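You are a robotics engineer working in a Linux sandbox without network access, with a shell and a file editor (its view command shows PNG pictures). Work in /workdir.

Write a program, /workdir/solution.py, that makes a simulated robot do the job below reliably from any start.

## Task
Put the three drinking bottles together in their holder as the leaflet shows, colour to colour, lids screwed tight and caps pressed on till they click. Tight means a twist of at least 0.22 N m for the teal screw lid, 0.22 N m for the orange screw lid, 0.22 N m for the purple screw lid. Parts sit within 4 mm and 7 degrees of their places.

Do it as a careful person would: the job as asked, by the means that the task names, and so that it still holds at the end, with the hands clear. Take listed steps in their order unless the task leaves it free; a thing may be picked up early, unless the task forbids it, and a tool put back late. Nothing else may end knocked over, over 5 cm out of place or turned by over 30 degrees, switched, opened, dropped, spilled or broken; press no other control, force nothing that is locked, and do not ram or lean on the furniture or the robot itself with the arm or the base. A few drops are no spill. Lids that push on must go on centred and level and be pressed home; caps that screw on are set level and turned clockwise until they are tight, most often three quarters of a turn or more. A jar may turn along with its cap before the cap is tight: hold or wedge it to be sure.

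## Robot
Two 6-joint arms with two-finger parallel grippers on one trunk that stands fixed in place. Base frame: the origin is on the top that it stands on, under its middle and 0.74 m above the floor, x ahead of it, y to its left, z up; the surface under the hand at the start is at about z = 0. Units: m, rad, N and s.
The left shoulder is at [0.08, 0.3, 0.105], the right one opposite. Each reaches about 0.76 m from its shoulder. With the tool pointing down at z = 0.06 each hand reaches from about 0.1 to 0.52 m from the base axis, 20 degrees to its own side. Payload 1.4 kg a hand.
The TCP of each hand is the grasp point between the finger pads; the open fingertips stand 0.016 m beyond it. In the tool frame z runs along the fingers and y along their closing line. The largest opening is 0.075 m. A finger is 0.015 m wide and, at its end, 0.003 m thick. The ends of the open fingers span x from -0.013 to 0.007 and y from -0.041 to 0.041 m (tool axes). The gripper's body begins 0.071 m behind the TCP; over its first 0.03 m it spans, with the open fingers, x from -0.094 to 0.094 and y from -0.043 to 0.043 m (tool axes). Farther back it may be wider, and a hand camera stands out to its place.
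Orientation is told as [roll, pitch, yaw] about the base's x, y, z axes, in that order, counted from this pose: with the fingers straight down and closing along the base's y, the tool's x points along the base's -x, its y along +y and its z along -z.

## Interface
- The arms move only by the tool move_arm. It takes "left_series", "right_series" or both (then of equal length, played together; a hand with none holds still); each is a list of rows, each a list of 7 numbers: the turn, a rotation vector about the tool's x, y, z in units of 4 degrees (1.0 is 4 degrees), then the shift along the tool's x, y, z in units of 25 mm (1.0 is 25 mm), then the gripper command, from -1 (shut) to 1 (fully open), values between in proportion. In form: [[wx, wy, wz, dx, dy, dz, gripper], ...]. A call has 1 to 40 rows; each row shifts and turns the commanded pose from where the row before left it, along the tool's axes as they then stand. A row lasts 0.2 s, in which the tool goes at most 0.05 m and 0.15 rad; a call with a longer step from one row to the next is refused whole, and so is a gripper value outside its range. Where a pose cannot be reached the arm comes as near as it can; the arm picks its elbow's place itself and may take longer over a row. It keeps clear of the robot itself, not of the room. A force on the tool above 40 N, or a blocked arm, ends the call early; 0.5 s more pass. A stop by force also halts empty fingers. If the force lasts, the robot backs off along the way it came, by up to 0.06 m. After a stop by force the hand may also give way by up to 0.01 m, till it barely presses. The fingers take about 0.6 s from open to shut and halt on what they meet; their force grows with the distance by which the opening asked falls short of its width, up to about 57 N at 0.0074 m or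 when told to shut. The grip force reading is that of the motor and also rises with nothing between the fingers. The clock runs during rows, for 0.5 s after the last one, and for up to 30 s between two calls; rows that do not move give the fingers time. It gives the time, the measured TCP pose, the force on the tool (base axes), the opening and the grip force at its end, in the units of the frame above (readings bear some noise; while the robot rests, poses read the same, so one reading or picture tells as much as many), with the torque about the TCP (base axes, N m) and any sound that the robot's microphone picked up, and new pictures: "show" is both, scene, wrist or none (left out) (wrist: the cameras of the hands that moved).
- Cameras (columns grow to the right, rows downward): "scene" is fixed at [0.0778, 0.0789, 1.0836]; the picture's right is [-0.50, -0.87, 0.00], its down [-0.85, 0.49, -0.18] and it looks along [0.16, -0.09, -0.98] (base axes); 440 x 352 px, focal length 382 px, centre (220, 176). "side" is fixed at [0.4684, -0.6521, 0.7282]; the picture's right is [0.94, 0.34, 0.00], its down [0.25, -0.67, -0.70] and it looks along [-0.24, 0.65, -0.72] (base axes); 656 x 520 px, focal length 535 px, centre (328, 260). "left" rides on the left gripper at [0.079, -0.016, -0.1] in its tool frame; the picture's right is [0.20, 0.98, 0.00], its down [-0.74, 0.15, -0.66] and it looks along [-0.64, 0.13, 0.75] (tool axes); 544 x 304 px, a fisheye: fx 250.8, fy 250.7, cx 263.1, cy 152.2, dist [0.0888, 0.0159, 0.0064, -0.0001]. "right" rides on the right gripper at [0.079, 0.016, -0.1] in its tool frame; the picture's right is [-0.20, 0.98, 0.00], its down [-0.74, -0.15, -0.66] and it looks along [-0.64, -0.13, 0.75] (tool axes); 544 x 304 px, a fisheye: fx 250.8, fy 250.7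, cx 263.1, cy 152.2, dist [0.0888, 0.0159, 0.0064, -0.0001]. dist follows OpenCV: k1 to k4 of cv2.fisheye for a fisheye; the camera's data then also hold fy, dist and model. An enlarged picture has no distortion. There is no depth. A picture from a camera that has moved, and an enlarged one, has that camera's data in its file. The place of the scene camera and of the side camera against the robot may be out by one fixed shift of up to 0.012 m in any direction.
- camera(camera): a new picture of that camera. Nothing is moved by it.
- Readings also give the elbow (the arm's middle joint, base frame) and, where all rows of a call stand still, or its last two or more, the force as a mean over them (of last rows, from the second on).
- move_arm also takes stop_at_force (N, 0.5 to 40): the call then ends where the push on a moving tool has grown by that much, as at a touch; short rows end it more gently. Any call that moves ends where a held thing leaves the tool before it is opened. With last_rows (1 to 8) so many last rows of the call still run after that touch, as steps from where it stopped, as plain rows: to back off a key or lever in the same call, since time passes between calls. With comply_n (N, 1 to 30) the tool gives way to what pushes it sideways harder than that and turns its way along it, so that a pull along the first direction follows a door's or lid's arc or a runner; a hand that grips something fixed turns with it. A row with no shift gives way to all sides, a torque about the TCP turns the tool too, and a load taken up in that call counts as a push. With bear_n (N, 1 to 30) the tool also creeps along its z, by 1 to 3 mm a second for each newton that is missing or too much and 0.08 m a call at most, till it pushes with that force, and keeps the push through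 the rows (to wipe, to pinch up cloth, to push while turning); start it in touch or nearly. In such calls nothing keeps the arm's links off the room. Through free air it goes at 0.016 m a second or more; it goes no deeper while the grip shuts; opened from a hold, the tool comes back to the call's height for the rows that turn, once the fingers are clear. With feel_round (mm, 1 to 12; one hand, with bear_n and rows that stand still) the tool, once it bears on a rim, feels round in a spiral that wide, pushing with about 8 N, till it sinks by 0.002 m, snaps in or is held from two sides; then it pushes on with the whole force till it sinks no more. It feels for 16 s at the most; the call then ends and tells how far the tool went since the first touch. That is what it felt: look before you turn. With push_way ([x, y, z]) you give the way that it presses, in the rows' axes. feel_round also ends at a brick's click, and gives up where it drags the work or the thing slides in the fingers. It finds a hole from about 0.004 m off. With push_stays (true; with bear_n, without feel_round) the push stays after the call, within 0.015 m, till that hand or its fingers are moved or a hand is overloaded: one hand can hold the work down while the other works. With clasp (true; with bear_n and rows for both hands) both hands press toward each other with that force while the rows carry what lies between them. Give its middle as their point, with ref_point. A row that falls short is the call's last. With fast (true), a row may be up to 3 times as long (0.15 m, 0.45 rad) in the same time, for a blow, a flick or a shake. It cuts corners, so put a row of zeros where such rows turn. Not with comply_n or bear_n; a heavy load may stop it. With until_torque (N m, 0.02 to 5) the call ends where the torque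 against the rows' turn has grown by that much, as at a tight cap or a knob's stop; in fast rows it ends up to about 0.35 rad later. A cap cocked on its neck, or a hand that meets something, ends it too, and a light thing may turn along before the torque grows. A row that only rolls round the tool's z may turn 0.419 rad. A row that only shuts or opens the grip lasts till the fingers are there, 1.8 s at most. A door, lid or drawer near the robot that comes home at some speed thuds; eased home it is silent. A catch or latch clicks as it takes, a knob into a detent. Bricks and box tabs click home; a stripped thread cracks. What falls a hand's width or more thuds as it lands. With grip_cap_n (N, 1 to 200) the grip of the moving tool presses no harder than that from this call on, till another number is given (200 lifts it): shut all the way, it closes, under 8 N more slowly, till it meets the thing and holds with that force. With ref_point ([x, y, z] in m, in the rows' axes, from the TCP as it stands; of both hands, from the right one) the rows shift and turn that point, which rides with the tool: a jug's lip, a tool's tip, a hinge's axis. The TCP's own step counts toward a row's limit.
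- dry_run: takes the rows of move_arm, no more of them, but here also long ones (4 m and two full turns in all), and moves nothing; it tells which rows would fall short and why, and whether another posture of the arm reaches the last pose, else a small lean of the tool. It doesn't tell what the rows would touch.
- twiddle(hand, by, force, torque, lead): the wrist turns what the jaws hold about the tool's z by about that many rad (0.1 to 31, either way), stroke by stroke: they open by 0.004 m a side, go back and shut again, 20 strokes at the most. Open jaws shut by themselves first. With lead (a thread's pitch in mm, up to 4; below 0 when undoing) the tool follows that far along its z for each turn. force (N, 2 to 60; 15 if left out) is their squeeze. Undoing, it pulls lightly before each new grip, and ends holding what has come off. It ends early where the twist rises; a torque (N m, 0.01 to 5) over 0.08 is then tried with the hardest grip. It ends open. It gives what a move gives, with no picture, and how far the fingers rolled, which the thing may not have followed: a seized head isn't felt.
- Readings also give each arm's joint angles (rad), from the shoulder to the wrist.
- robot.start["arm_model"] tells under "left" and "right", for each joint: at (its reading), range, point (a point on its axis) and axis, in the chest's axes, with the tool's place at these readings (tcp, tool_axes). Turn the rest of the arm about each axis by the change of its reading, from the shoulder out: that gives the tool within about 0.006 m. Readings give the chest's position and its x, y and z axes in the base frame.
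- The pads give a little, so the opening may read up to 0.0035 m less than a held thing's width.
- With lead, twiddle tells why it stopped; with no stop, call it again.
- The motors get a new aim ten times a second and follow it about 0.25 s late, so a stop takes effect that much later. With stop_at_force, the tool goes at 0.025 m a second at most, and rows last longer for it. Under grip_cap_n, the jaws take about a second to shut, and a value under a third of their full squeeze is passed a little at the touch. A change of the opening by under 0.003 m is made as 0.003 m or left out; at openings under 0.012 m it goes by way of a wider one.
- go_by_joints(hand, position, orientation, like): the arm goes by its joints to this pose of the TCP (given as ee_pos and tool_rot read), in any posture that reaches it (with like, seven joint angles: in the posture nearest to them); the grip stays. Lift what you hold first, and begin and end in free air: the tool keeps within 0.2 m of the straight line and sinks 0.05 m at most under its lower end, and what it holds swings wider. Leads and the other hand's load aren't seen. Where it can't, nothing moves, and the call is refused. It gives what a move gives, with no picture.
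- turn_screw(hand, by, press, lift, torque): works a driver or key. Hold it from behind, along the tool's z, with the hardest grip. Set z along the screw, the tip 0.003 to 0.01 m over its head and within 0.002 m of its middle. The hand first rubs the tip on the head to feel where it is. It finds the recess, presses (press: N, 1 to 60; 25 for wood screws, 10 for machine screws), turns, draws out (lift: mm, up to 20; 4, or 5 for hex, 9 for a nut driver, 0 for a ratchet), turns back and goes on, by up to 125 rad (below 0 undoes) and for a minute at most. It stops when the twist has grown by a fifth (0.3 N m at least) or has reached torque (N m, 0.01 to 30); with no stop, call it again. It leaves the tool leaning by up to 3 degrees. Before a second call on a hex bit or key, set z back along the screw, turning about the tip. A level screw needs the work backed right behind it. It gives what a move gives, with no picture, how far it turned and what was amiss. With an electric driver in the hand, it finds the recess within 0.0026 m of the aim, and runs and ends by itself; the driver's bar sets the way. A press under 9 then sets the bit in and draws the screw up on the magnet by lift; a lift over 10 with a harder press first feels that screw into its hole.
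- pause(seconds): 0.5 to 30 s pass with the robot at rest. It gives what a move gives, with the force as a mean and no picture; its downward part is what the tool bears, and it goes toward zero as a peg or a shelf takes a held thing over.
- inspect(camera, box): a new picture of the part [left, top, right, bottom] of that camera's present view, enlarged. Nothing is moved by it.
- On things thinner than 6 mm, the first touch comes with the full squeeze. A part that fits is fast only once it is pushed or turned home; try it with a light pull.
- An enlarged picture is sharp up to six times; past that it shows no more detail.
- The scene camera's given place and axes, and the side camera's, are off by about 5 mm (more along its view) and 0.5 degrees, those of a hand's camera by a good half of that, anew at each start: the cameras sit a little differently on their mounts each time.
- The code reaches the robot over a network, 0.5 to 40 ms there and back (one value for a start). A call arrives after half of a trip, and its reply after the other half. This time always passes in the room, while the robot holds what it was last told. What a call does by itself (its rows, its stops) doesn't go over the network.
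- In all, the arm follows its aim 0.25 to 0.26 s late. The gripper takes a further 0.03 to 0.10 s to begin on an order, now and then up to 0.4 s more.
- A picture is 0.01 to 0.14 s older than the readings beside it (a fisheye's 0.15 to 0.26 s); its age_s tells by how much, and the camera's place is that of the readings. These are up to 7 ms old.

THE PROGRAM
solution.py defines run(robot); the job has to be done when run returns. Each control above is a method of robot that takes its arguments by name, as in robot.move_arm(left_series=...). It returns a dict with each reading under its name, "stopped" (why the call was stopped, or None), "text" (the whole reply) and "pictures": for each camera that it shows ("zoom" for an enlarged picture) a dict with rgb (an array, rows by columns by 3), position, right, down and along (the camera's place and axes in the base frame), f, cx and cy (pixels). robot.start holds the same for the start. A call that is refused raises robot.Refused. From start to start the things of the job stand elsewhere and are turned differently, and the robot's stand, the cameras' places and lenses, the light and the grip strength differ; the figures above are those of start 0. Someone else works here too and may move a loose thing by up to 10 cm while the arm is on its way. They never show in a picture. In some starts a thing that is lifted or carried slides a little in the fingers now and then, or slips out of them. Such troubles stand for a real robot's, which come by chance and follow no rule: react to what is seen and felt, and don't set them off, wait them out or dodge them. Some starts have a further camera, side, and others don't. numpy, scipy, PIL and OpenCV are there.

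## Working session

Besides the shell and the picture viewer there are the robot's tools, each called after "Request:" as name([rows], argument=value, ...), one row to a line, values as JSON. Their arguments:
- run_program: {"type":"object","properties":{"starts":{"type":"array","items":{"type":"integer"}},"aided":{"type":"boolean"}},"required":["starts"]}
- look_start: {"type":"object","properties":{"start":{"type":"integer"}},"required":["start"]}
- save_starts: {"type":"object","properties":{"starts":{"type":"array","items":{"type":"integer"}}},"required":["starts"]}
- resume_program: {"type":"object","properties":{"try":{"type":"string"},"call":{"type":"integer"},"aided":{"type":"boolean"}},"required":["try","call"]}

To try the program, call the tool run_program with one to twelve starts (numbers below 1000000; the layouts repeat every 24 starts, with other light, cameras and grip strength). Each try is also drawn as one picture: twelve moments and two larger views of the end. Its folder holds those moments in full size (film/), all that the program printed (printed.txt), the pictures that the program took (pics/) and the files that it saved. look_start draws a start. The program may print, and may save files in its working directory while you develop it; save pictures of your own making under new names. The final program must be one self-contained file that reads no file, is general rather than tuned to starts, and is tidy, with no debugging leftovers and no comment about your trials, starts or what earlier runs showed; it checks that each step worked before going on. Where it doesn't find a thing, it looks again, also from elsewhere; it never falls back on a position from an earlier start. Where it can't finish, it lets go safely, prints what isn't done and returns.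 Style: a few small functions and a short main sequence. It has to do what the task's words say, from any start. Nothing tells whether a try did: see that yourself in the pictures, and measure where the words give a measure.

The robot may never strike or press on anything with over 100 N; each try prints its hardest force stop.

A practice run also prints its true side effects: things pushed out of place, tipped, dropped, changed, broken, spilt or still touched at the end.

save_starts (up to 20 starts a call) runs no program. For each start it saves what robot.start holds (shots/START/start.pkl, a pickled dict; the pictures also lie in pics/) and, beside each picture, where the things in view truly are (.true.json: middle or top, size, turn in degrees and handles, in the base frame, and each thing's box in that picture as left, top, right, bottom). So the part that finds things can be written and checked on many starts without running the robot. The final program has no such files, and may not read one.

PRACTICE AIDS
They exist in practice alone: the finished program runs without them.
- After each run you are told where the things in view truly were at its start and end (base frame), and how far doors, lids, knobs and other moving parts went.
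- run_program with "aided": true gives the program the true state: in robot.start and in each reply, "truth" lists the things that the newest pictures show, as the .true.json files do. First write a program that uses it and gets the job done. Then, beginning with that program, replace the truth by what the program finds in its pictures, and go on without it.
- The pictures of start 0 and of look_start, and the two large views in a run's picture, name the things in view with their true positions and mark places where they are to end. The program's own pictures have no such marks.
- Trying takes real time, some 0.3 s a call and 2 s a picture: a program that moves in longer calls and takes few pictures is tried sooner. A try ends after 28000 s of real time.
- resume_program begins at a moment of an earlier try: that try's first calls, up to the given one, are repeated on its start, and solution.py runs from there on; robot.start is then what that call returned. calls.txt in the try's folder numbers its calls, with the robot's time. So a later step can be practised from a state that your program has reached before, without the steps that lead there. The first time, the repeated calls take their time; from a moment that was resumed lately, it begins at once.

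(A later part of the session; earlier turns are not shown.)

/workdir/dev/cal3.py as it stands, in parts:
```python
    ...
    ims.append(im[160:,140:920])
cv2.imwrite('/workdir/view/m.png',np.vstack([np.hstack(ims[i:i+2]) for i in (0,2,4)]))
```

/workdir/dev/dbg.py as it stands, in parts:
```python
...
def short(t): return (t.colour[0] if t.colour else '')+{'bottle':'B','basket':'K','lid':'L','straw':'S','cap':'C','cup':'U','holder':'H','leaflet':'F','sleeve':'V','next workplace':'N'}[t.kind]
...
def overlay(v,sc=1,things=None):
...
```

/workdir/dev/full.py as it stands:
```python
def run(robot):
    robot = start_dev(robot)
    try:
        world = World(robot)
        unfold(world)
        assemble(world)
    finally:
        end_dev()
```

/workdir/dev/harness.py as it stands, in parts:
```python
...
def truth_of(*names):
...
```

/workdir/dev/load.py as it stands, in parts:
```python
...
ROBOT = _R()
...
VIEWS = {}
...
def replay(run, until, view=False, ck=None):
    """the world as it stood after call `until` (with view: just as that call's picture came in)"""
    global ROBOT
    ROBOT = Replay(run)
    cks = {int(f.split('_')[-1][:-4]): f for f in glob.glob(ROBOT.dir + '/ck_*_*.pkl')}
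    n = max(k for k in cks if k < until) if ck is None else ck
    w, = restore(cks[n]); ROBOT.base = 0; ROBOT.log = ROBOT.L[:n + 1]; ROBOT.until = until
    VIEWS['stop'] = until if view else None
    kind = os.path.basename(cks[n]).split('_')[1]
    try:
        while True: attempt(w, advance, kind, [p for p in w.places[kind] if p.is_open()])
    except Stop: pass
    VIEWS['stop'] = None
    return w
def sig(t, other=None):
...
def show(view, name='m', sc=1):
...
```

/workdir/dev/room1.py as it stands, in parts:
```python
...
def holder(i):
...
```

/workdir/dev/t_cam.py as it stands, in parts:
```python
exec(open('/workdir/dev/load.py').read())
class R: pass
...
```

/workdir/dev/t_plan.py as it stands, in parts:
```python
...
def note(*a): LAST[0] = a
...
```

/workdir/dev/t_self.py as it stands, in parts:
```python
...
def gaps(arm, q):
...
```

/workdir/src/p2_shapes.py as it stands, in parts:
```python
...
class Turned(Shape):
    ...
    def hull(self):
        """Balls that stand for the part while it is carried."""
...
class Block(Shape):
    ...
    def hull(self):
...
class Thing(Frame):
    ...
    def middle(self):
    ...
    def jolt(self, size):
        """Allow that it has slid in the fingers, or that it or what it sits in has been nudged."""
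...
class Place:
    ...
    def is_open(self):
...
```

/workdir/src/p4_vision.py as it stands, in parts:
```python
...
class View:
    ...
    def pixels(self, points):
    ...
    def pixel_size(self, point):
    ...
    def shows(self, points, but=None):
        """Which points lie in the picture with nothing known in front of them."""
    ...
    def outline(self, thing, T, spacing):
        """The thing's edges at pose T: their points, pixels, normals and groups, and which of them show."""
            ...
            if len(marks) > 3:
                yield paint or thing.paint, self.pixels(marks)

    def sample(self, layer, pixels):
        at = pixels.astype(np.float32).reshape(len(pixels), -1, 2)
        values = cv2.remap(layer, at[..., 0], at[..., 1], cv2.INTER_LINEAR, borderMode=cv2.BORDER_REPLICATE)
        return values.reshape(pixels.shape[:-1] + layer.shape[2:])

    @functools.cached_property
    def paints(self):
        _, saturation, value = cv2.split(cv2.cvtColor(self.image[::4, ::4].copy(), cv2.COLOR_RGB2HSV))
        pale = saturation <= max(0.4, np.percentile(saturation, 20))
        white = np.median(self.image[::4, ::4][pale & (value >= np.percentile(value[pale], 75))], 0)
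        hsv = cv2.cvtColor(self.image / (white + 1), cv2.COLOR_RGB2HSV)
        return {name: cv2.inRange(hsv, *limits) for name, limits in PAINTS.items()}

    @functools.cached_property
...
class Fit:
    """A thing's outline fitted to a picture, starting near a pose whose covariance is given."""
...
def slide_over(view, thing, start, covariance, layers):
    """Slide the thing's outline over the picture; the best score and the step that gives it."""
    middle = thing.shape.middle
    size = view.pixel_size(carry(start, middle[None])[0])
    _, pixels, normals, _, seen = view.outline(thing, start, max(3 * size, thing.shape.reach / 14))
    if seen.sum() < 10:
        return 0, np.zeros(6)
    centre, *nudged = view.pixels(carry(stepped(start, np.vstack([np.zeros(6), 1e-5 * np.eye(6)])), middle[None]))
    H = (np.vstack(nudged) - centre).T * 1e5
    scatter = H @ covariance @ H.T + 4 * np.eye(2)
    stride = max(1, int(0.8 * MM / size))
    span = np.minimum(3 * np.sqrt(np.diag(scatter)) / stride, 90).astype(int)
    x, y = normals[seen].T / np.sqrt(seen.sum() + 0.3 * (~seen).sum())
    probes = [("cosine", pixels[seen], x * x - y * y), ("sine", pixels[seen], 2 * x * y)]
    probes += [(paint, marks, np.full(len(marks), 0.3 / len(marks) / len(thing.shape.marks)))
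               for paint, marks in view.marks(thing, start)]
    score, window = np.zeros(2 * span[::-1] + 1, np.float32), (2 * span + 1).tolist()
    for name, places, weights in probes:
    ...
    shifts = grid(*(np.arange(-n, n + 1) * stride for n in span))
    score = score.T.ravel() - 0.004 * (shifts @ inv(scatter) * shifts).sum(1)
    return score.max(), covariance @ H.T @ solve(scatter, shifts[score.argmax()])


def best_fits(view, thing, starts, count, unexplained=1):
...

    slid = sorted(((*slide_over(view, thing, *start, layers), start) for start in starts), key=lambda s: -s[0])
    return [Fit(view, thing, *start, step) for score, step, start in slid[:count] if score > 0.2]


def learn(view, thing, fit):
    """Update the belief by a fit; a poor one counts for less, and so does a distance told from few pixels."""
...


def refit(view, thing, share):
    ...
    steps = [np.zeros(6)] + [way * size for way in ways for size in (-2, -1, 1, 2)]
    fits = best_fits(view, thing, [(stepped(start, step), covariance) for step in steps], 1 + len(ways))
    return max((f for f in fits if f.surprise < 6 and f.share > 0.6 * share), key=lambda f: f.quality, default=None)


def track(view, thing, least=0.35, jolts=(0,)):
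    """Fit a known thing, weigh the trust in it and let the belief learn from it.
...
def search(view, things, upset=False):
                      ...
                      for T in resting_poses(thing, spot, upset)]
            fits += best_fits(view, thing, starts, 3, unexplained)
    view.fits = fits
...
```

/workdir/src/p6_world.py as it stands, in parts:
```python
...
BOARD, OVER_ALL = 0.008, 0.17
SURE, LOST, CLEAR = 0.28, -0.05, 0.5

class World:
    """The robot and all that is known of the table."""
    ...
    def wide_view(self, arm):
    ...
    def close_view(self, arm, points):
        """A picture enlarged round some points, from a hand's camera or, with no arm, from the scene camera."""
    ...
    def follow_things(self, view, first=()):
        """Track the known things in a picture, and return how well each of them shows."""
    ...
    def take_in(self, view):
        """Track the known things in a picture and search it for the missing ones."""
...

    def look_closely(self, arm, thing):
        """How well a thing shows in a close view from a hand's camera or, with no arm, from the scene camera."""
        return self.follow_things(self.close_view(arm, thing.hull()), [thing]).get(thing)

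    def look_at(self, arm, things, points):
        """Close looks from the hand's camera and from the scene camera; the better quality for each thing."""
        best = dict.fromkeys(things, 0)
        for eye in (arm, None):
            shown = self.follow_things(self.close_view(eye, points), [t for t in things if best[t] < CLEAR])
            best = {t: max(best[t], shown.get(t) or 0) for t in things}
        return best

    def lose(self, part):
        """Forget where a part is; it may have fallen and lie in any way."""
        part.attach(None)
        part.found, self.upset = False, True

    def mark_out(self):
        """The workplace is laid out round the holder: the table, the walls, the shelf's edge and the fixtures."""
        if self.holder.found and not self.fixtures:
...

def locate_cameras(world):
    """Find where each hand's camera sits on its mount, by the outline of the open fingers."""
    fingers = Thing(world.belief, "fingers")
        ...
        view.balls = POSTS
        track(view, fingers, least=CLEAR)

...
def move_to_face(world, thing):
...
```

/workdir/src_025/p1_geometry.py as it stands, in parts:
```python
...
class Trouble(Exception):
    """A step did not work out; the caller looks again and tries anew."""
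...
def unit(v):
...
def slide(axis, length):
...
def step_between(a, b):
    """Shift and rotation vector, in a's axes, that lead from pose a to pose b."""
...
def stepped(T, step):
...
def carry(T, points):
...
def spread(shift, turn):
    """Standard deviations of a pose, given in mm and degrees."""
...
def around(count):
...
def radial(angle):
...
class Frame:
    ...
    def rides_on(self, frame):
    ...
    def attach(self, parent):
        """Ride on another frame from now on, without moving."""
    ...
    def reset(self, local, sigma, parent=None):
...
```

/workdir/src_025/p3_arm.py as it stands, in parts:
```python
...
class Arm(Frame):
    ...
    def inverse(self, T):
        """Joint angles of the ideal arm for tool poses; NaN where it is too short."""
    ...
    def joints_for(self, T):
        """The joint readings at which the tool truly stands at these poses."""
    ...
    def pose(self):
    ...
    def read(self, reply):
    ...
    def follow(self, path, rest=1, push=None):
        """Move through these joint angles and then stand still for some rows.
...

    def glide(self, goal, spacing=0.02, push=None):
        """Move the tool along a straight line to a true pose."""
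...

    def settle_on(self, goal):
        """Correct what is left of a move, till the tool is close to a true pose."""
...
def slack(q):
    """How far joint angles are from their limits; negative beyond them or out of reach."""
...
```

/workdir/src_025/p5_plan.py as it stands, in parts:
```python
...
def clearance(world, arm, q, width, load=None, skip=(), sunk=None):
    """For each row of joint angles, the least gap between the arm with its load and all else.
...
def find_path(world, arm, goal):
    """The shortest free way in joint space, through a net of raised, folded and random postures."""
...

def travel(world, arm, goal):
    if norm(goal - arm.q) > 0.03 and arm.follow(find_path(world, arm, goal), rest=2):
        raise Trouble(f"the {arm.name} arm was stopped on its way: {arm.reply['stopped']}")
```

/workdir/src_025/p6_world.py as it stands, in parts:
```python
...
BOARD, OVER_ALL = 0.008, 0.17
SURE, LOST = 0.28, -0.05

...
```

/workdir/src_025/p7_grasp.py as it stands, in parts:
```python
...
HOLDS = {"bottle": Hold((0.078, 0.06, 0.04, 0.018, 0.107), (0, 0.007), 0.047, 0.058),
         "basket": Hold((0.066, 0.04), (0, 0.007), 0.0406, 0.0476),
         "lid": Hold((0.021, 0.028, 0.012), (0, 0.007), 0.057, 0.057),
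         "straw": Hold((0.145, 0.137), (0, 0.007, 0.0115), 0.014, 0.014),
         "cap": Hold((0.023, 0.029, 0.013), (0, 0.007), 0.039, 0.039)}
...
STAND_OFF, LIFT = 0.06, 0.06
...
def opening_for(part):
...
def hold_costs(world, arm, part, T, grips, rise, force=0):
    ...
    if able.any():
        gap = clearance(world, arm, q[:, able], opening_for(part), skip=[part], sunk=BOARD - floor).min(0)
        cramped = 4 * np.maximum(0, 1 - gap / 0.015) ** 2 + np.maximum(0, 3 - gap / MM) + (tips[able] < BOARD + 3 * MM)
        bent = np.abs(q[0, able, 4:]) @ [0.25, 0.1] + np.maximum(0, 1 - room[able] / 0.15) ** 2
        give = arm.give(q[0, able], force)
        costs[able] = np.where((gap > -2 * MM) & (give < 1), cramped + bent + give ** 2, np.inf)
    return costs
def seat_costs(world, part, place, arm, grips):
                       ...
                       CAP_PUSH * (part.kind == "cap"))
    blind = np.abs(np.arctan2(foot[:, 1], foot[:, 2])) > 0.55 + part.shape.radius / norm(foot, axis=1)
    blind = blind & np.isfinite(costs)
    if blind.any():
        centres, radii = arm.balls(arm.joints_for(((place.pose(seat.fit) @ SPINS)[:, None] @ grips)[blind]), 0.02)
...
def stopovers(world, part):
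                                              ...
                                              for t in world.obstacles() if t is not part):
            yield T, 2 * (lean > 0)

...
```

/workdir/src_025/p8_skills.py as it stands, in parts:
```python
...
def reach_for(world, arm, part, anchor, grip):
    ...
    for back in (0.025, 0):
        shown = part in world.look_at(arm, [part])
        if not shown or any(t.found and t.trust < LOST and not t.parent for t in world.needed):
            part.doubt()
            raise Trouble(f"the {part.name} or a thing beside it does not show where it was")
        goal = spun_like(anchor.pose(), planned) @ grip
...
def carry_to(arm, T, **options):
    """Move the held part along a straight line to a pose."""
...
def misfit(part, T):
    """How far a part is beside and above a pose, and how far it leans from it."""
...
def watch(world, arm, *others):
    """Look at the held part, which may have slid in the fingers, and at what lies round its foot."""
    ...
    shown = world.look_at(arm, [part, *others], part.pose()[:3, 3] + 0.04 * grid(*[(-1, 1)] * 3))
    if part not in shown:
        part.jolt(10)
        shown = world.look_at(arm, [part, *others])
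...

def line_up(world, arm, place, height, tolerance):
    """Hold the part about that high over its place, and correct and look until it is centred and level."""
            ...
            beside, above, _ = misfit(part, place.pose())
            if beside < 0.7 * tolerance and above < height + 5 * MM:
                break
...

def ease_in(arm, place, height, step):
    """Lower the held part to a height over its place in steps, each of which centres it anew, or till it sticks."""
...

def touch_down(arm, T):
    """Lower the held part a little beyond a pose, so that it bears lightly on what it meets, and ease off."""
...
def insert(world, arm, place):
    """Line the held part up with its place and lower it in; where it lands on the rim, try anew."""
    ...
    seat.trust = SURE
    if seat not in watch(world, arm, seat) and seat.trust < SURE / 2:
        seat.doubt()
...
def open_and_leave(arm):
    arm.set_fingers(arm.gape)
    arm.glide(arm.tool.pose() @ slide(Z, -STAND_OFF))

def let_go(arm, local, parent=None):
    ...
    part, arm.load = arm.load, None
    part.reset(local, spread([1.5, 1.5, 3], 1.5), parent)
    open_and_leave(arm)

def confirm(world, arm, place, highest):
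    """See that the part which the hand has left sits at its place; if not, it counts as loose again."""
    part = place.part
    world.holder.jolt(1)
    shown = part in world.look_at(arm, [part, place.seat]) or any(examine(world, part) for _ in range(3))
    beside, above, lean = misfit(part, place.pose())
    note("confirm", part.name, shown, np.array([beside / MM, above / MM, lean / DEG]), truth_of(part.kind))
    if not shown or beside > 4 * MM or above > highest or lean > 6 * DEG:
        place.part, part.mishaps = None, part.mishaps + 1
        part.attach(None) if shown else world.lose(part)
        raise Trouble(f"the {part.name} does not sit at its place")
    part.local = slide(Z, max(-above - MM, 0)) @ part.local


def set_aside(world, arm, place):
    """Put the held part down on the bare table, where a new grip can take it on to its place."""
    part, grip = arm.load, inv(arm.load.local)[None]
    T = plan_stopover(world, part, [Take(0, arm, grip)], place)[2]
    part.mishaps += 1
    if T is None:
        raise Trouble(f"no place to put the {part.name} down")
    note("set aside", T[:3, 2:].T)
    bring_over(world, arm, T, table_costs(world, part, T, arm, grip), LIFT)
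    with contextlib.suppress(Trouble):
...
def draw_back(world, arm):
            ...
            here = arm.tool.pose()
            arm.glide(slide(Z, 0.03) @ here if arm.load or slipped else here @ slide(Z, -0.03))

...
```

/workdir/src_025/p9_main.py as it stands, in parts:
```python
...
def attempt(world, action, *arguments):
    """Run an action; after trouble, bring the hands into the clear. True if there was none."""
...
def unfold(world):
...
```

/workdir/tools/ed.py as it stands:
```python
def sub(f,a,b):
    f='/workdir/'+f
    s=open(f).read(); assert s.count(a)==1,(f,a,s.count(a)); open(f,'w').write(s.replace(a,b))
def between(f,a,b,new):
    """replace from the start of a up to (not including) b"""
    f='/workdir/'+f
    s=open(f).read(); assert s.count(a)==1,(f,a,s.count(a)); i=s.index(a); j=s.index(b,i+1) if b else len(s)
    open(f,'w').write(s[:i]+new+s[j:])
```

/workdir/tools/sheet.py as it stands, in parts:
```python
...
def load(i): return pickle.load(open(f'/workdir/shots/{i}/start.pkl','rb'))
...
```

```bash
cd /workdir; PYTHONPATH=tools python - <<'E'
from ed import *
f='src/p6_world.py'
between(f,'    def look_closely(self','    def lose(','''    def look_closely(self, arm, thing):
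        """How well a thing shows in a close view from a hand's camera or, with no arm, from the scene camera."""
        return self.follow_things(self.close_view(arm, thing.hull()), [thing]).get(thing)

    def look_at(self, arm, things, points):
        """How well things show in close views: to the hand's camera or, out of its sight, to the scene camera."""
        near = self.follow_things(self.close_view(arm, points), things)
        far = self.follow_things(self.close_view(None, points), [t for t in things if not near.get(t)])
        return {t: (far if near.get(t) is None else near).get(t) or 0 for t in things}

    def look_round(self, arm, part):
        """Search the hand's whole picture for a part that is not where it was; its old place stays in doubt."""
        before, part.found = part.local, part.parent is not None
        self.take_in(self.wide_view(arm))
        if part.parent or not part.found:
            part.local, part.found = before, True
            part.doubt()

''')
sub(f,'SURE, LOST, CLEAR = 0.28, -0.05, 0.5','SURE, LOST = 0.28, -0.05')
sub(f,'track(view, fingers, least=CLEAR)','track(view, fingers, least=0.5)')

f='src/p3_arm.py'
between(f,'    def glide(self','    def settle_on','''    def glide(self, goal, spacing=0.02, push=None, partly=False):
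        """Move the tool along a straight line to a true pose or, if partly will do, as far as the joints allow."""
        start = self.tool.pose()
        step = step_between(start, goal)
        count = int(max(norm(step[:3]), norm(step[3:]) / 3) / spacing) + 1
        path = self.joints_for(stepped(start, np.linspace(0, 1, count + 1)[1:, None] * step))
        able = np.logical_and.accumulate(slack(path) > -0.05)
        if not (partly or able.all()):
            raise Trouble(f"the {self.name} arm cannot follow a straight line")
        return self.follow(path[able], push=push)

''')

f='src/p5_plan.py'
between(f,'def travel(',None,'''def travel(world, arm, goal):
    stopped = norm(goal - arm.q) > 0.03 and arm.follow(find_path(world, arm, goal), rest=2)
    if stopped:
        raise Trouble(f"the {arm.name} arm did not get there: {stopped}")
''')

f='src/p7_grasp.py'
sub(f,'''        gap = clearance(world, arm, q[:, able], opening_for(part), skip=[part], sunk=BOARD - floor).min(0)
''','''        gaps = functools.partial(clearance, world, arm, skip=[part], sunk=BOARD - floor)
        gap, shut = gaps(q[:, able], opening_for(part)).min(0), gaps(q[0, able], HOLDS[part.kind].least)
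''')
sub(f,'np.where((gap > -2 * MM) & (give < 1),','np.where((np.minimum(gap, shut) > -2 * MM) & (give < 1),')
sub(f,'''    blind = np.abs(np.arctan2(foot[:, 1], foot[:, 2])) > 0.55 + part.shape.radius / norm(foot, axis=1)
    blind = blind & np.isfinite(costs)
''','''    end_on = norm((grips @ arm.mount)[:, :2, 3], axis=1) < part.shape.radius + 0.012
    blind = end_on | (np.abs(np.arctan2(foot[:, 1], foot[:, 2])) > 0.55 + part.shape.radius / norm(foot, axis=1))
    costs, blind = costs + 1.5 * end_on, blind & np.isfinite(costs)
''')
sub(f,"yield T, 2 * (lean > 0)","yield T, (lean > 0) * (8 if part.kind in (\"lid\", \"cap\") else 2)")

f='src/p8_skills.py'
sub(f,'''        shown = part in world.look_at(arm, [part])
        if not shown or any(t.found and t.trust < LOST and not t.parent for t in world.needed):
            part.doubt()
''','''        shown = world.look_at(arm, [part], part.hull())[part]
        if not shown or any(t.found and t.trust < LOST and not t.parent for t in world.needed):
            world.look_round(arm, part)
''')
between(f,'''    if part not in shown:
        part.jolt(10)''','def line_up','''    if not shown[part]:
        part.jolt(10)
        shown = world.look_at(arm, [part, *others], part.hull())
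    if not shown[part]:
        raise Trouble(f"the {part.name} does not show in the fingers")
    return shown


''')
sub(f,"if beside < 0.7 * tolerance and above < height + 5 * MM:","if beside < 0.7 * tolerance and -3 * MM < above - height < 5 * MM:")
between(f,'def ease_in(','def touch_down','''def peck(arm, behind, radius):
    """Tap a part that sticks on a rim round a small circle; the arm's aim lies behind lower than the tool."""
    taps = radius * radial(np.repeat(around(8), 4)) + np.outer(np.tile([1, 1, -7, -7], 8) * MM, Z)
    arm.follow(arm.joints_for(pose(np.vstack([taps, -4 * MM * Z]) + behind * Z) @ arm.tool.pose()))


def ease_in(arm, place, height, step):
    """Lower the held part to a height over its place in steps, each of which centres it anew. How low it got."""
    above, behind = misfit(arm.load, place.pose())[1], 0
    for radius in (2.5 * MM, 4 * MM, None):
        while above > height + MM and behind < 0.011:
            aim = max(above - max(3 * MM, min(step, (above - height) / 2)), height - MM)
            carry_to(arm, place.pose(aim))
            above = misfit(arm.load, place.pose())[1]
            behind += above - aim
        if above < height + 3 * MM:
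            break
        note("peck", above / MM, radius)
        peck(arm, behind, radius) if radius else carry_to(arm, place.pose(above + behind))
        above, behind = misfit(arm.load, place.pose())[1], 4 * MM
    return above


''')
sub(f,"if seat not in watch(world, arm, seat) and","if not watch(world, arm, seat)[seat] and")
sub(f,"arm.glide(arm.tool.pose() @ slide(Z, -STAND_OFF))","arm.glide(arm.tool.pose() @ slide(Z, -STAND_OFF), partly=True)")
sub(f,"part.reset(local, spread([1.5, 1.5, 3], 1.5), parent)","part.reset(local, spread(1.5, 1.5), parent)")
between(f,'def confirm(','def set_aside','''def confirm(world, arm, place, highest):
    """See that the part which the hand has left sits at its place, in doubt also from elsewhere.

    If it does not, it counts as loose again.
    """
    part, expected = place.part, place.part.local
    world.holder.jolt(1)
    for doubt in (0, 1.5, 4, 8):
        if doubt:
            part.reset(expected, spread(doubt, 1.5 * doubt), place.seat)
            arm = move_to_face(world, part)
        shown = world.look_at(arm, [part, place.seat], part.hull())[part]
        beside, above, lean = misfit(part, place.pose())
        note("confirm", part.name, shown > 0.45, np.array([beside / MM, above / MM, lean / DEG]), truth_of(part.kind))
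        if shown > 0.45 and beside < 4 * MM and above < highest and lean < 6 * DEG:
            part.local = slide(Z, max(-above - MM, 0)) @ part.local
            return
    place.part, part.mishaps = None, part.mishaps + 1
    part.attach(None) if shown else world.lose(part)
    raise Trouble(f"the {part.name} does not sit at its place")


''')
sub(f,"arm.glide(slide(Z, 0.03) @ here if arm.load or slipped else here @ slide(Z, -0.03))","arm.glide(slide(Z, 0.03) @ here if arm.load or slipped else here @ slide(Z, -0.03), partly=True)")
sub('dev/full.py',"        unfold(world)","        locate_cameras(world)\n        unfold(world)")
E
cat dev/t_plan.py dev/t_why.py; grep -n "checkpoint" runs/025_start4/notes.txt | tail -9 | head -4; grep -n checkpoint runs/025_start13/notes.txt | tail -4
```

```text
import json, sys, pickle, glob, time, os
sys.path[:0] = ['/workdir/dev', '/workdir/tools']
exec(''.join(open(f).read() for f in sorted(glob.glob('/workdir/src/p[1-9]*.py'))))
from truth import truth
from dbg import short
np.set_printoptions(precision=2, suppress=True, linewidth=200)
LAST = [0]
def note(*a): LAST[0] = a
def make(i, seed=0):
    rng = np.random.default_rng(seed + i)
    class R: start = pickle.load(open(f'/workdir/shots/{i}/start.pkl', 'rb'))
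    w = World(R); T = truth(i)
    for a in w.arms: a.q = a.parked
    H = next((np.array(t['centre'][:2] + [0]) for t in T if 'holder' in t['name']), None)
    st = np.array([t['centre'] for t in T if t['name'] == 'white straw']).mean(0)
    if H is None: H = np.array([.34 if st[0] > .43 else .29, round((st[1] + .29 - .008) / .05) * .05 + .008, 0])
    w.holder.reset(pose(H), spread(1, 1)); w.holder.found = True; w.mark_out()
    for t in T:
        kind = t['name'].split()[-1]
        if kind not in w.parts: continue
        p = next(p for p in w.parts[kind] if not p.found and (not p.colour or t['name'].startswith(p.colour)))
        yaw = rng.uniform(0, 7)
        if t['tilt'] > 5:
            if t['tilt'] > 45: yaw = (t['yaw'] + 90) * DEG + np.pi * seed
        p.reset(pose(t['centre']) @ spin(Z, yaw) @ spin(Y, t['tilt'] * DEG) @ pose(-p.shape.middle), spread(1, 1)); p.found = True
    xs, ys = (np.arange(a, b, 0.01) for a, b in zip(*w.table)); cells = grid(xs, ys, [0])
    plain = np.ones(len(cells), bool)
    for c, h in ((H + [.028, .29, 0], (.115, .14)), (H + [.028, -.29, 0], (.115, .14)), (H, (.055, .14))):
        plain &= (np.abs(cells - c)[:, :2] > h).any(1)
    plain &= (cells[:, 0] > 0.02) & ~((np.abs(np.abs(cells[:, 1]) - 0.3) < 0.06) & (cells[:, 0] < 0.27))
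    room = cv2.distanceTransform(np.pad(plain.reshape(len(xs), -1), 1).astype(np.uint8), cv2.DIST_L2, 5)
    w.bare = cells, 0.01 * room[1:-1, 1:-1].ravel(); w.floor = BOARD
    return w
def pick(world, arm, part, grip):
    arm.load = part; part.reset(inv(grip), spread(0, 0), arm.tool)
if __name__ == '__main__':
  for i in map(int, sys.argv[1:]):
    if i % 24 == 22: continue
    w = make(i % 24, i // 24); out = f'{i} H{w.holder.middle()[:2]}'; t0 = time.time()
    for kind, places in w.places.items():
        for n in range(7):
            op = [p for p in places if p.is_open()]
            if not op: break
            try: arm = fetch(w, kind, op)
            except Trouble as e:
                out += f' **{kind} {e}'
                for p in op: p.done = True
                break
            part = arm.load
            costs, place = min([(seat_costs(w, part, pl, arm, inv(part.local)[None]), pl) for pl in op if suits(part, pl)], key=lambda c: c[0].min())
            tilt = np.degrees(np.arctan2(inv(part.local)[0, 2] ** 2 + inv(part.local)[1, 2] ** 2, -inv(part.local)[2, 2]))
            if np.isfinite(costs.min()):
                out += f' {short(part)}{arm.name[0]}{LAST[0][2]:.1f}'
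                part.reset(place.local, spread(0, 0), place.seat); place.done = True; arm.load = None
                if kind == 'straw': part.shape = SHAPES['straw']
                if kind == 'lid':
                    try: a, s = plan_stroke(w, part); out += f'[{a.name[0]}{len(s)}]'
                    except Trouble: out += '[**]'
            else:
                g = inv(part.local)[None]
                c, _, T = plan_stopover(w, part, [Take(0, arm, g)], place)
                if T is None: out += ' **nostop'; place.done = True; part.lose = 1; arm.load = None; part.found = False; continue
                out += f' ({short(part)}{arm.name[0]} via {T[:2, 3]} z{T[2, 2]:.0f} {c:.1f})'
                part.reset(T, spread(0, 0)); arm.load = None
    print(out, f'{time.time() - t0:.0f}s', flush=True)
from t_plan import *
def why(w,p,arm,heights):
    height, tilt, back = grid(heights, np.arange(-150, 151, 10) * DEG, (0, 6 * MM)).T
    grips = slide(Z, height) @ spin(Y, np.pi - tilt) @ slide(Z, -back)
    hand = arm.links[-1][1]
    free = (p.shape.distance(carry(grips, hand[:, :3])) - hand[:, 3]).min(1) > 8 * MM
    grips,height,tilt,back=grips[free],height[free],tilt[free],back[free]
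    tool=(p.pose()@SPINS)[:,None]@grips
    q = arm.joints_for(np.array([tool, tool @ slide(Z, -STAND_OFF), slide(Z, LIFT / 2) @ tool, slide(Z, LIFT) @ tool]))
    room=slack(q).min(0)
    low=tool[..., 2, 3] - np.abs(tool[..., 2, 1]) * opening_for(p) / 2
    able=(room>0.0)&(low>0.002)
    print('  ',arm.name,'reach',(slack(q[0])>0).sum(),'reach all',(room>0).sum(),'not low',able.sum())
    if not able.any(): return
    Q=q[:,able]; centres,radii=arm.balls(Q,opening_for(p))
    G={'floor':(centres[...,5:,2]-radii[5:]).min(-1).min(0),'self':self_clearance(w,arm,Q,centres,radii).min(0)}
    pts=centres.reshape(-1,3)
    G['wall']=((w.walls-pts[:,:2]).min(1).reshape(centres.shape[:-1])-radii).min(-1).min(0)
    for t in w.obstacles():
        if t is not p:
            g=(t.shape.distance(carry(inv(t.pose()),pts)).reshape(centres.shape[:-1])-radii).min(-1).min(0)
            if g.min()<0.01: G[short(t)+str(w.things.index(t) if t in w.things else '')]=g
    m=np.min(list(G.values()),0); idx=np.argwhere(able)
    for k in np.argsort(-m)[:4]:
        s,g=idx[k]
        print(f'      h{height[g]*1000:.0f} tilt{tilt[g]/DEG:.0f} back{back[g]*1000:.0f} z',tool[s,g,:3,2],f'room{room[s,g]:.2f}',{n:round(v[k]*1000) for n,v in G.items() if v[k]<0.012})
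for i in map(int,sys.argv[1:]):
  for seed in (0,1):
    w=make(i,seed)
    for kind, parts in w.parts.items():
        for p in parts:
            if not p.found or seed and p.pose()[2,2]>.5: continue
            n=sum(np.isfinite(table_costs(w,p,p.pose(),a,grips_on(a,p)[0])).sum() for a in w.arms)
            if n<3:
                print(i,seed,short(p),p.middle().round(3),'axis',p.pose()[:3,2],n)
                for a in w.arms:
                    if (p.middle()[1]*a.side>-0.1): why(w,p,a,{'bottle':(.02,.04,.06,.078,.107),'basket':(.03,.045,.069)}.get(kind,HOLDS[kind][0]))
796:[863] checkpoint straw_863
847:[918] checkpoint straw_918
851:[930] checkpoint straw_930
854:[941] checkpoint straw_941
859:[961] checkpoint lid_961
1027:[1159] checkpoint lid_1159
1121:[1280] checkpoint lid_1280
1214:[1410] checkpoint lid_1410
```

```bash
cd /workdir; cat > dev/t_x.py <<'E'
exec(open('/workdir/dev/load.py').read())
w=replay('025_start4',928,ck=863)
for p in w.parts['straw']: print(p.found,p.parent,p.middle(),p.pose()[:3,2],sig(p).round(1),p.trust)
print([(t.middle().round(3)) for t in w.things if t.kind=='sleeve'])
show(VIEWS['last'])
E
export OMP_NUM_THREADS=1 OPENBLAS_NUM_THREADS=1; sed -n 796,850p runs/025_start4/notes.txt | grep -v ' move ' | cut -c1-200;  python dev/t_x.py | grep -v ' move ' | cut -c1-200 | tail -30
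```

```text
[863] checkpoint straw_863
[873]   see scene H:79 tB:36 oB:67 pB!:28 tL:62 oL:37 pL:70 S:47 S:65 tC:68 oC:74 pC:75 U:68 U:64 U:67 V!:34 V:39
[873]   found S[ 0.478 -0.185  0.018]z-0.34 lost missing
[874] plan straw 1.3227762727199117 right [ 0.9325  0.3166 -0.1736  0.      0.      0.145 ] [ 0.022  -0.0161  0.9996  0.4529 -0.1816  0.0069]
[877]   see hand S:80
[878]   see scene S:68 S:72 V!:32 V!:33
[880]   see hand S:76
[881]   see scene S:68 S:73 V:36 V!:27
[883] width 0.0125 50.0
[886]   see hand oL:none S:74
[887]   see scene H:74 oB:81 tL:82 oL:67 pL:77 S:86 S:76
[891]   see hand oL:none S:77
[892]   see scene H:75 oB:81 tL:82 oL:69 pL:77 S:75 S:76
[892] line up [  0.3908 134.573    0.0346]
[899]   see hand oL:none S:75
[900]   see scene H:76 oB:80 tL:81 oL:70 pL:77 S:39 S:75
[900] trial [  0.456  117.1433   0.1056] [('white straw', [0.35, 0.022, 0.093], -63.0, 0), ('white straw', [0.35, 0.106, 0.211], -62.0, 0), ('white straw', [0.478, -0.174, 0.014], -175.0, 89)]
[917]   see hand oL:93 S:none
[918]   see scene H:76 oB:84 tL:81 oL:49 pL:80 S:74 S:75
[918] confirm straw True [ 0.7534 -0.229   0.1333] [('white straw', [0.35, 0.022, 0.093], -63.0, 0), ('white straw', [0.351, 0.107, 0.093], -62.0, 0), ('white straw', [0.478, -0.174, 0.014], -175.0, 8
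[918] checkpoint straw_918
[928]   see scene H:79 tB!:30 oB:73 pB!:27 tL:62 oL:39 pL:69 S:69 S:76 S:62 tC:69 oC:74 pC:77 U:68 U:65 U:67 V:37 V:39 V:56
[928] TROUBLE no straw is to be seen and reached
      see scene H:79 tB:36 oB:67 pB!:27 tL:62 oL:37 pL:70 S:47 S:65 tC:68 oC:74 pC:75 U:68 U:64 U:67 V:35 V:39
      found S[ 0.478 -0.185  0.018]z-0.32 lost missing
    plan straw 1.3223725820891468 right [ 0.9325  0.3166 -0.1736  0.      0.      0.145 ] [ 0.014  -0.0168  0.9998  0.4532 -0.1815  0.0069]
      see hand S!:26
      see scene S:68 S:72 V!:32 V!:33
diverged at 879 move_arm camera
False None [ 0.4535 -0.1916  0.0823] [ 0.0113 -0.0093  0.9999] [0.8 1.  1.1 0.4 0.3 2.9] 0.45
True None [ 0.4784 -0.1849  0.0176] [ 0.1167 -0.9369 -0.3296] [4.  0.7 3.5 0.2 0.7 6. ] 0.45
True <__main__.Thing object at 0x7fb00dc77450> [0.3499 0.0216 0.0934] [0.0105 0.0061 0.9999] [1.1 1.4 2.8 0.5 0.4 2.3] 0.45
[array([ 0.454, -0.107,  0.029]), array([ 0.458, -0.26 ,  0.029])]
```

```bash
cd /workdir; cat > dev/t_x.py <<'E'
exec(open('/workdir/dev/load.py').read())
w=replay('025_start4',877,view=True,ck=863); v=VIEWS['last']
p=w.parts['straw'][0]; print(p.middle(),sig(p,v.camera).round(1))
a=overlay(v,1)
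share=v.outline(p,p.pose(),p.shape.reach/10)[-1].mean(); print(share)
_bf=best_fits
def best_fits(*a,**k):
    r=_bf(*a,**k); print([(round(f.quality,2),round(f.share,2),round(f.surprise,1),(f.step/spread(1,1)).round(0)) for f in r]); return r
print(track(v,p,jolts=(0,3,7)))
cv2.imwrite('/workdir/view/m.png',np.hstack([a,cv2.imread('/workdir/runs/025_start4/ov/0877.jpg')]))
E
export OMP_NUM_THREADS=1 OPENBLAS_NUM_THREADS=1; QUIET=1 python dev/t_x.py | cut -c1-400
```

```text
[ 0.4543 -0.1828  0.0819] [1.1 1.4 1.  0.3 0.3 2.5]
0.4142857142857143
[(np.float64(0.26), np.float64(0.43), np.float64(2.4), array([ 0., -2.,  0., -1., -0., -0.]))]
[(np.float64(0.34), np.float64(0.43), np.float64(2.1), array([ 1.,  5.,  1., -1., -1.,  0.])), (np.float64(0.32), np.float64(0.43), np.float64(2.4), array([ 1.,  4.,  2., -1., -2.,  0.]))]
[(np.float64(0.28), np.float64(0.36), np.float64(2.6), array([ -6.,  14., -11.,   2.,   3.,  -0.])), (np.float64(0.17), np.float64(0.39), np.float64(1.2), array([-10.,   2.,  -5.,  -2.,   4.,  -0.])), (np.float64(0.29), np.float64(0.44), np.float64(1.0), array([-2.,  1.,  4., -2.,  2., -0.])), (np.float64(0.37), np.float64(0.43), np.float64(1.3), array([ 9.,  7.,  3.,  0., -3.,  0.]))]
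0
```

View /workdir/view/m.png

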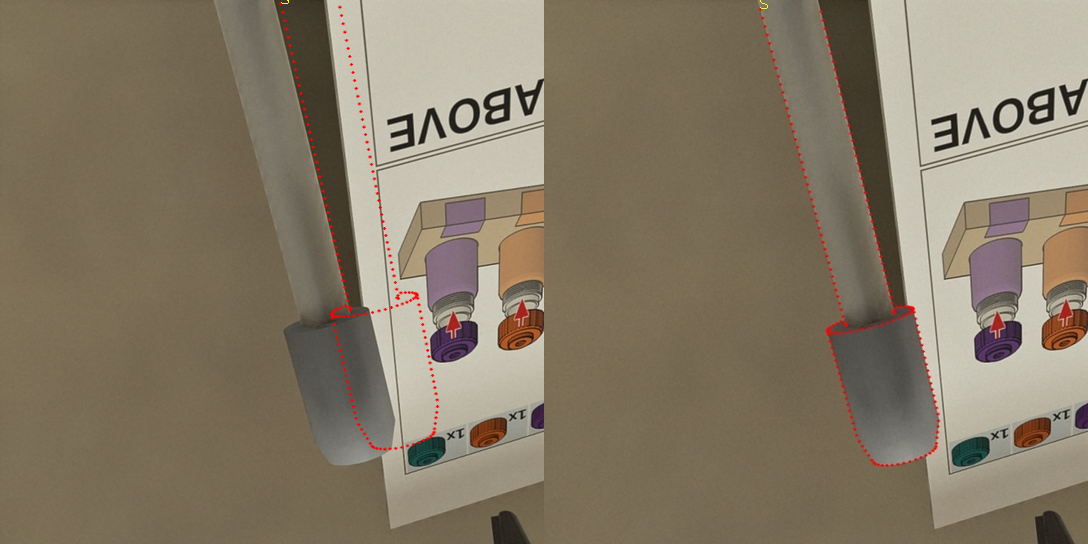

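```bash
cd /workdir; sed -i "s#glob.glob('/workdir/src/p\[1-9\]\*.py')#glob.glob('/workdir/' + os.environ.get('SRC', 'src') + '/p[1-9]*.py')#" dev/load.py; cat > dev/t_innov.py <<'E'
exec(open('/workdir/dev/load.py').read())
World.follow_things=_follow_things
_t=track; LAST={}
def track(view,thing,least=.35,jolts=(0,)):
    if view.camera is view.world.scene or len(jolts)==1 or thing.rides_on(view.camera.parent): return _t(view,thing,least,jolts)
    arm=view.camera.parent.parent
    moved=norm(arm.q-LAST.get(arm.name,arm.q+1)); LAST[arm.name]=arm.q
    pts=thing.hull(); pts=pts[view.shows(pts,thing)]
    if not len(pts): return _t(view,thing,least,jolts)
    loc=carry(inv(thing.pose()),pts.mean(0)[None])
    m0=carry(view.inverse@thing.pose(),loc)[0]; s=sig(thing,view.camera)
    r=_t(view,thing,least,jolts)
    if r and moved>.5 and thing.fit.quality>.55:
        m1=carry(view.inverse@thing.pose(),loc)[0]; d=m1-m0; al=d@unit(m0)
        print(f'{len(ROBOT.log)-1} {short(thing)} {arm.name[0]} lat {norm(d-al*unit(m0))/MM:.1f} depth {al/MM:.1f} sig {norm(s[:3])/3**.5:.1f} toolz {arm.reading[2,2]:.2f} q',arm.q.round(1),flush=True)
    return r
try: replay(sys.argv[1],10**6,ck=min(int(f.split('_')[-1][:-4]) for f in glob.glob(f'/workdir/runs/{sys.argv[1]}/ck_*')))
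except Exception as e: print('end',repr(e))
E
python - <<'E'
import sys; sys.path.insert(0,'/workdir/tools')
from ed import *
sub('dev/load.py',"        while True: attempt(w, advance, kind, [p for p in w.places[kind] if p.is_open()])",
"""        kinds = list(w.places)
        for kind in kinds[kinds.index(kind):]:
            while any(p.is_open() for p in w.places[kind]): attempt(w, advance, kind, [p for p in w.places[kind] if p.is_open()])
            attempt(w, clear_hands)""")
E
export OMP_NUM_THREADS=1 OPENBLAS_NUM_THREADS=1; (for s in 31 38; do SRC=src_025 QUIET=1 python dev/t_innov.py 025_start$s > /tmp/in$s.txt 2>&1 & done; time wait); cat /tmp/in31.txt /tmp/in38.txt | grep -v Trouble | cut -c1-120
```

```text
28 oL r lat 3.5 depth -5.2 sig 3.0 toolz -0.90 q [1.2 0.1 1.4 1.2 0.  0.6]
32 pB l lat 3.0 depth -2.9 sig 2.1 toolz -0.86 q [0.8 0.1 1.6 0.8 0.  0.1]
87 oL r lat 0.1 depth 1.0 sig 1.7 toolz -0.85 q [ 0.4  0.1  1.3  1.2 -0.1 -1.3]
91 tB l lat 0.5 depth -1.1 sig 1.1 toolz -0.85 q [ 0.5 -0.2  2.   0.8 -0.   0. ]
142 oL r lat 2.8 depth 0.3 sig 1.8 toolz -0.78 q [ 1.1 -0.4  1.7  1.3  0.4 -0.8]
146 oB l lat 2.3 depth -1.6 sig 1.5 toolz -0.82 q [-0.5  0.5  1.5  1.1 -0.6  1. ]
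181 oB l lat 2.2 depth 0.3 sig 2.4 toolz -0.47 q [-1.  -0.9  2.6  0.6 -0.8 -0.6]
196 K l lat 1.3 depth 1.2 sig 1.3 toolz -0.49 q [ 1.2 -0.8  2.7  0.2  0.   0.1]
249 oL l lat 1.2 depth 0.3 sig 2.2 toolz -0.93 q [-0.3  0.3  1.1  1.4 -0.   1. ]
270 oL r lat 0.8 depth 0.0 sig 1.5 toolz -0.91 q [ 0.4 -0.   1.5  1.2 -0.  -0.6]
274 K l lat 3.0 depth 2.3 sig 1.2 toolz -0.94 q [-1.  -0.3  2.3  1.3 -0.3  0.5]
306 K l lat 1.0 depth -0.5 sig 2.4 toolz -0.36 q [-1.2 -1.   2.5  0.8 -1.  -0.7]
320 oL l lat 1.3 depth -0.2 sig 1.4 toolz -0.70 q [-1.6 -0.4  1.9  1.3 -0.7  0.6]
324 K l lat 1.8 depth -0.7 sig 1.8 toolz -0.90 q [ 1.   0.4  1.5  1.2 -0.5 -1.7]
333 tB l lat 1.5 depth -0.3 sig 1.2 toolz -0.53 q [ 0.8 -0.4  2.4  1.2  1.  -1.5]
539 K l lat 2.3 depth 0.2 sig 1.4 toolz -0.80 q [-1.4 -0.6  2.5  0.7 -0.4 -0.8]
548 tB l lat 0.5 depth -0.3 sig 1.1 toolz -0.64 q [ 0.7 -0.6  2.2  1.2  0.8 -1.9]
571 K l lat 1.5 depth -1.7 sig 2.5 toolz -0.63 q [ 1.  -0.5  2.4  1.4  0.9 -1.4]
585 pL r lat 1.2 depth -1.3 sig 1.2 toolz -0.78 q [ 0.7 -0.2  2.3  0.4  0.   0.1]
634 oL l lat 1.0 depth -1.4 sig 1.8 toolz -0.75 q [-0.7 -0.7  2.   1.2  0.1 -1.3]
638 pL l lat 0.5 depth 0.4 sig 0.8 toolz -0.94 q [-0.8  0.   1.5  1.5 -0.3 -1.2]
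702 pL l lat 2.6 depth 1.5 sig 2.7 toolz -0.94 q [-0.5  0.   1.5  1.4  0.3  1.1]
716 oL l lat 0.8 depth 0.1 sig 1.4 toolz -0.85 q [-1.1 -0.5  1.9  1.3 -0.3  0.9]
720 oL r lat 3.5 depth -0.3 sig 1.7 toolz -0.91 q [ 1.5 -0.2  1.4  1.5  0.1  0.9]
725 oL r lat 1.6 depth -1.9 sig 1.0 toolz -0.66 q [1.1 0.2 2.  0.5 0.7 0.9]
769 oL l lat 0.2 depth 0.3 sig 0.8 toolz -0.93 q [-0.5 -0.1  1.7  1.4 -0.3 -1. ]
832 oL l lat 1.6 depth 1.8 sig 2.7 toolz -0.94 q [-0.3 -0.1  1.7  1.4  0.3  1.1]
846 tL l lat 3.5 depth 0.2 sig 0.9 toolz -0.63 q [-0.6  0.9  0.9  0.8  0.7  0.7]
855 tB l lat 0.8 depth 0.3 sig 1.0 toolz -0.64 q [-0.1 -0.7  2.3  0.7 -0.1 -0.1]
889 tL l lat 0.2 depth 0.2 sig 0.8 toolz -0.94 q [-0.2 -0.2  1.7  1.5 -0.3 -1. ]
954 tL l lat 2.2 depth 1.1 sig 2.7 toolz -0.94 q [ 0.1 -0.2  1.7  1.5  0.3  1.2]
968 S l lat 1.7 depth -0.1 sig 1.1 toolz -0.63 q [-0.8  0.1  1.6  0.5  0.   0.1]
1026 S l lat 1.7 depth -0.0 sig 1.0 toolz -0.15 q [-0.9  0.1  2.1 -0.5 -0.1  0. ]
1079 S l lat 1.7 depth -0.3 sig 1.1 toolz -0.63 q [-0.8 -0.1  1.8  0.5 -0.2 -0.1]
1132 pC l lat 0.5 depth 0.3 sig 1.1 toolz -0.92 q [-1.2  0.1  1.9  0.8  0.  -0.1]
1143 pL l lat 0.8 depth 0.7 sig 0.9 toolz -0.93 q [-0.7  0.   1.4  1.4 -0.   0. ]
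1179 oC l lat 0.2 depth 0.3 sig 0.9 toolz -0.92 q [-1.2  0.3  1.6  0.8  0.  -0. ]
1191 oL l lat 0.4 depth 0.5 sig 0.9 toolz -0.93 q [-0.4 -0.1  1.5  1.4  0.   0.1]
1227 tC l lat 11.2 depth -8.7 sig 1.6 toolz -0.78 q [-1.2  0.8  0.9  1.1  0.6  1. ]
1236 tL l lat 0.9 depth 0.4 sig 0.9 toolz -0.64 q [-0.4 -0.5  1.9  1.1 -0.6 -0.6]
1257 tC l lat 0.7 depth -0.7 sig 2.4 toolz -0.62 q [-0.7 -0.6  2.   1.3 -0.8 -1. ]
22 K r lat 19.9 depth -7.2 sig 23.7 toolz -0.47 q [ 1.   0.4  0.7  1.2 -0.8  1. ]
26 oB l lat 2.8 depth -6.8 sig 3.3 toolz -0.87 q [ 0.5  0.4  1.3  0.9  0.  -0. ]
146 tB l lat 2.7 depth -4.3 sig 1.5 toolz -0.76 q [ 0.2 -0.2  2.1  0.5 -0.1 -0.1]
213 pB l lat 1.1 depth 2.3 sig 2.1 toolz -0.64 q [0.7 0.3 1.8 0.2 0.4 0.3]
222 H l lat 4.1 depth 0.2 sig 1.5 toolz -0.76 q [-1.1  0.5  1.4  1.3 -0.7  1.5]
265 K l lat 8.8 depth 4.4 sig 1.4 toolz -0.64 q [-0.  -0.4  2.4  0.3 -0.1 -0.1]
310 K r lat 3.8 depth 3.7 sig 3.8 toolz -0.33 q [ 1.3  0.8  1.4 -0.2  0.1  0. ]
360 K l lat 3.6 depth 0.3 sig 1.3 toolz -0.64 q [ 0.6 -0.9  2.6  0.8 -0.6 -0.6]
408 pL r lat 2.5 depth -0.2 sig 1.4 toolz -0.74 q [ 0.3 -0.5  2.5  0.4 -0.1 -0. ]
417 pB r lat 0.5 depth 0.2 sig 1.2 toolz -0.75 q [ 0.8  0.1  1.5  0.7 -0.1 -0.1]
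452 pL l lat 0.6 depth -0.8 sig 0.9 toolz -0.94 q [-0.8  0.4  1.   1.5 -0.2 -0.8]
530 pL l lat 2.7 depth 0.3 sig 2.8 toolz -0.94 q [-0.7  0.4  1.   1.5  0.3  0.8]
544 oL r lat 1.0 depth 0.0 sig 1.0 toolz -0.74 q [ 0.6 -0.2  2.3  0.3 -0.  -0. ]
554 oB r lat 0.6 depth -0.1 sig 1.1 toolz -0.74 q [ 1.   0.4  1.2  0.8 -0.   0. ]
586 oL l lat 0.6 depth -0.5 sig 0.9 toolz -0.91 q [-0.7  0.2  1.3  1.4 -0.4 -1.1]
650 oL l lat 2.5 depth 0.8 sig 2.7 toolz -0.91 q [-0.4  0.2  1.3  1.4  0.4  1.1]
665 tL r lat 1.6 depth 1.1 sig 1.3 toolz -0.79 q [ 0.3 -0.2  2.3  0.7  0.6  1.2]
707 tL l lat 0.5 depth -0.2 sig 0.8 toolz -0.95 q [-0.4  0.1  1.5  1.4 -0.3 -1. ]
774 tL l lat 2.8 depth 1.0 sig 2.7 toolz -0.94 q [-0.2  0.1  1.5  1.5  0.3  1.1]
788 S r lat 0.9 depth 0.1 sig 1.1 toolz 0.02 q [ 0.4 -0.3  2.8 -0.9 -0.  -0. ]
841 S l lat 1.4 depth -1.5 sig 1.2 toolz -0.18 q [-0.9  0.3  1.9 -0.5 -0.  -0. ]
908 S r lat 1.5 depth 0.7 sig 1.2 toolz -0.32 q [ 0.1 -0.6  2.5 -0.   0.   0. ]
967 pC r lat 0.6 depth 1.0 sig 1.0 toolz -0.86 q [ 0.5 -0.6  2.4  0.9  0.2  0.5]
976 pL r lat 1.1 depth 0.6 sig 1.0 toolz -0.85 q [ 0.8  0.4  1.   1.2 -0.  -0. ]
1012 oC l lat 3.6 depth -2.3 sig 1.5 toolz -0.79 q [-1.3  0.2  1.9  0.5  0.3  0.7]
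1022 oL l lat 0.9 depth 0.7 sig 0.9 toolz -0.87 q [-0.6  0.   1.4  1.2 -0.  -0. ]
1060 tC r lat 2.0 depth -0.8 sig 1.1 toolz -0.98 q [ 0.4 -0.4  2.3  1.3 -0.1  0.4]
1089 tC l lat 1.2 depth -1.4 sig 2.3 toolz -0.76 q [-0.9  0.5  1.4  0.5 -0.  -0. ]
1098 tL l lat 0.5 depth 0.6 sig 0.9 toolz -0.75 q [-0.3 -0.3  1.8  1.   0.1  0. ]
real	3m45.860s
user	7m17.082s
sys	0m7.387s
```

```bash
cd /workdir; PYTHONPATH=tools python - <<'E'
from ed import *
f='src/p4_vision.py'
sub(f,'''"""Slide the thing's outline over the picture; the best score and the step that gives it."""''','''"""Slide the thing's outline over the picture; for its best places, the score, the step there and the pixel."""''')
sub(f,'''        return 0, np.zeros(6)
    centre,''','''        return []
    centre,''')
between(f,'''    score = score.T.ravel() - 0.004''','def best_fits','''    score = score.T - 0.004 * (shifts @ inv(scatter) * shifts).sum(1).reshape(window)
    peaks = np.flatnonzero((score == cv2.dilate(score, np.ones((5, 5), np.uint8))) & (score > 0.2))
    return [(score.flat[k], covariance @ H.T @ solve(scatter, shifts[k]), pixels[seen].mean(0) + shifts[k])
            for k in peaks[np.argsort(-score.flat[peaks])[:4]]]


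''')
between(f,'def best_fits(','    @functools.cache','''def best_fits(view, thing, starts, count, elsewhere=0, unexplained=1):
    """Fits from the starts (poses with their covariances) that match best and, while none is good, some elsewhere."""
''')
between(f,'''    slid = sorted(((*slide_over''','def learn','''    slid = sorted(((*peak, rank, start) for start in starts
                   for rank, peak in enumerate(slide_over(view, thing, *start, layers))), key=lambda s: -s[0])
    best = [(step, spot, start) for _, step, spot, rank, start in slid if rank == 0][:count]
    fits, spots = [Fit(view, thing, *start, step) for step, _, start in best], [spot for _, spot, _ in best]
    for _, step, spot, _, start in slid:
        apart = cdist([spot], spots).min() > max(3, 2 * MM / view.pixel_size(thing.middle()))
        if apart and len(fits) < len(best) + elsewhere and max(fit.quality for fit in fits) < 0.55:
            fits.append(Fit(view, thing, *start, step))
            spots.append(spot)
    return fits


''')
sub(f,"for step in steps], 1 + len(ways))","for step in steps], 1 + len(ways), 5)")
sub(f,"best_fits(view, thing, starts, 3, unexplained)","best_fits(view, thing, starts, 3, unexplained=unexplained)")
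E
export OMP_NUM_THREADS=1 OPENBLAS_NUM_THREADS=1; QUIET=1 python dev/t_x.py | cut -c1-600 | sed 's/np.float64//g; s/array//g'
```

```text
[ 0.4543 -0.1828  0.0819] [1.1 1.4 1.  0.3 0.3 2.5]
0.4142857142857143
[((0.26), (0.43), (2.4), ([ 0., -2.,  0., -1., -0., -0.]))]
[((0.33), (0.42), (2.1), ([ 1.,  5.,  1., -1., -1.,  0.])), ((0.32), (0.43), (2.4), ([ 1.,  3.,  2., -1., -2.,  0.])), ((0.8), (0.43), (2.8), ([  2., -10.,   0.,  -1.,  -0.,  -0.]))]
0.798504194903064
```

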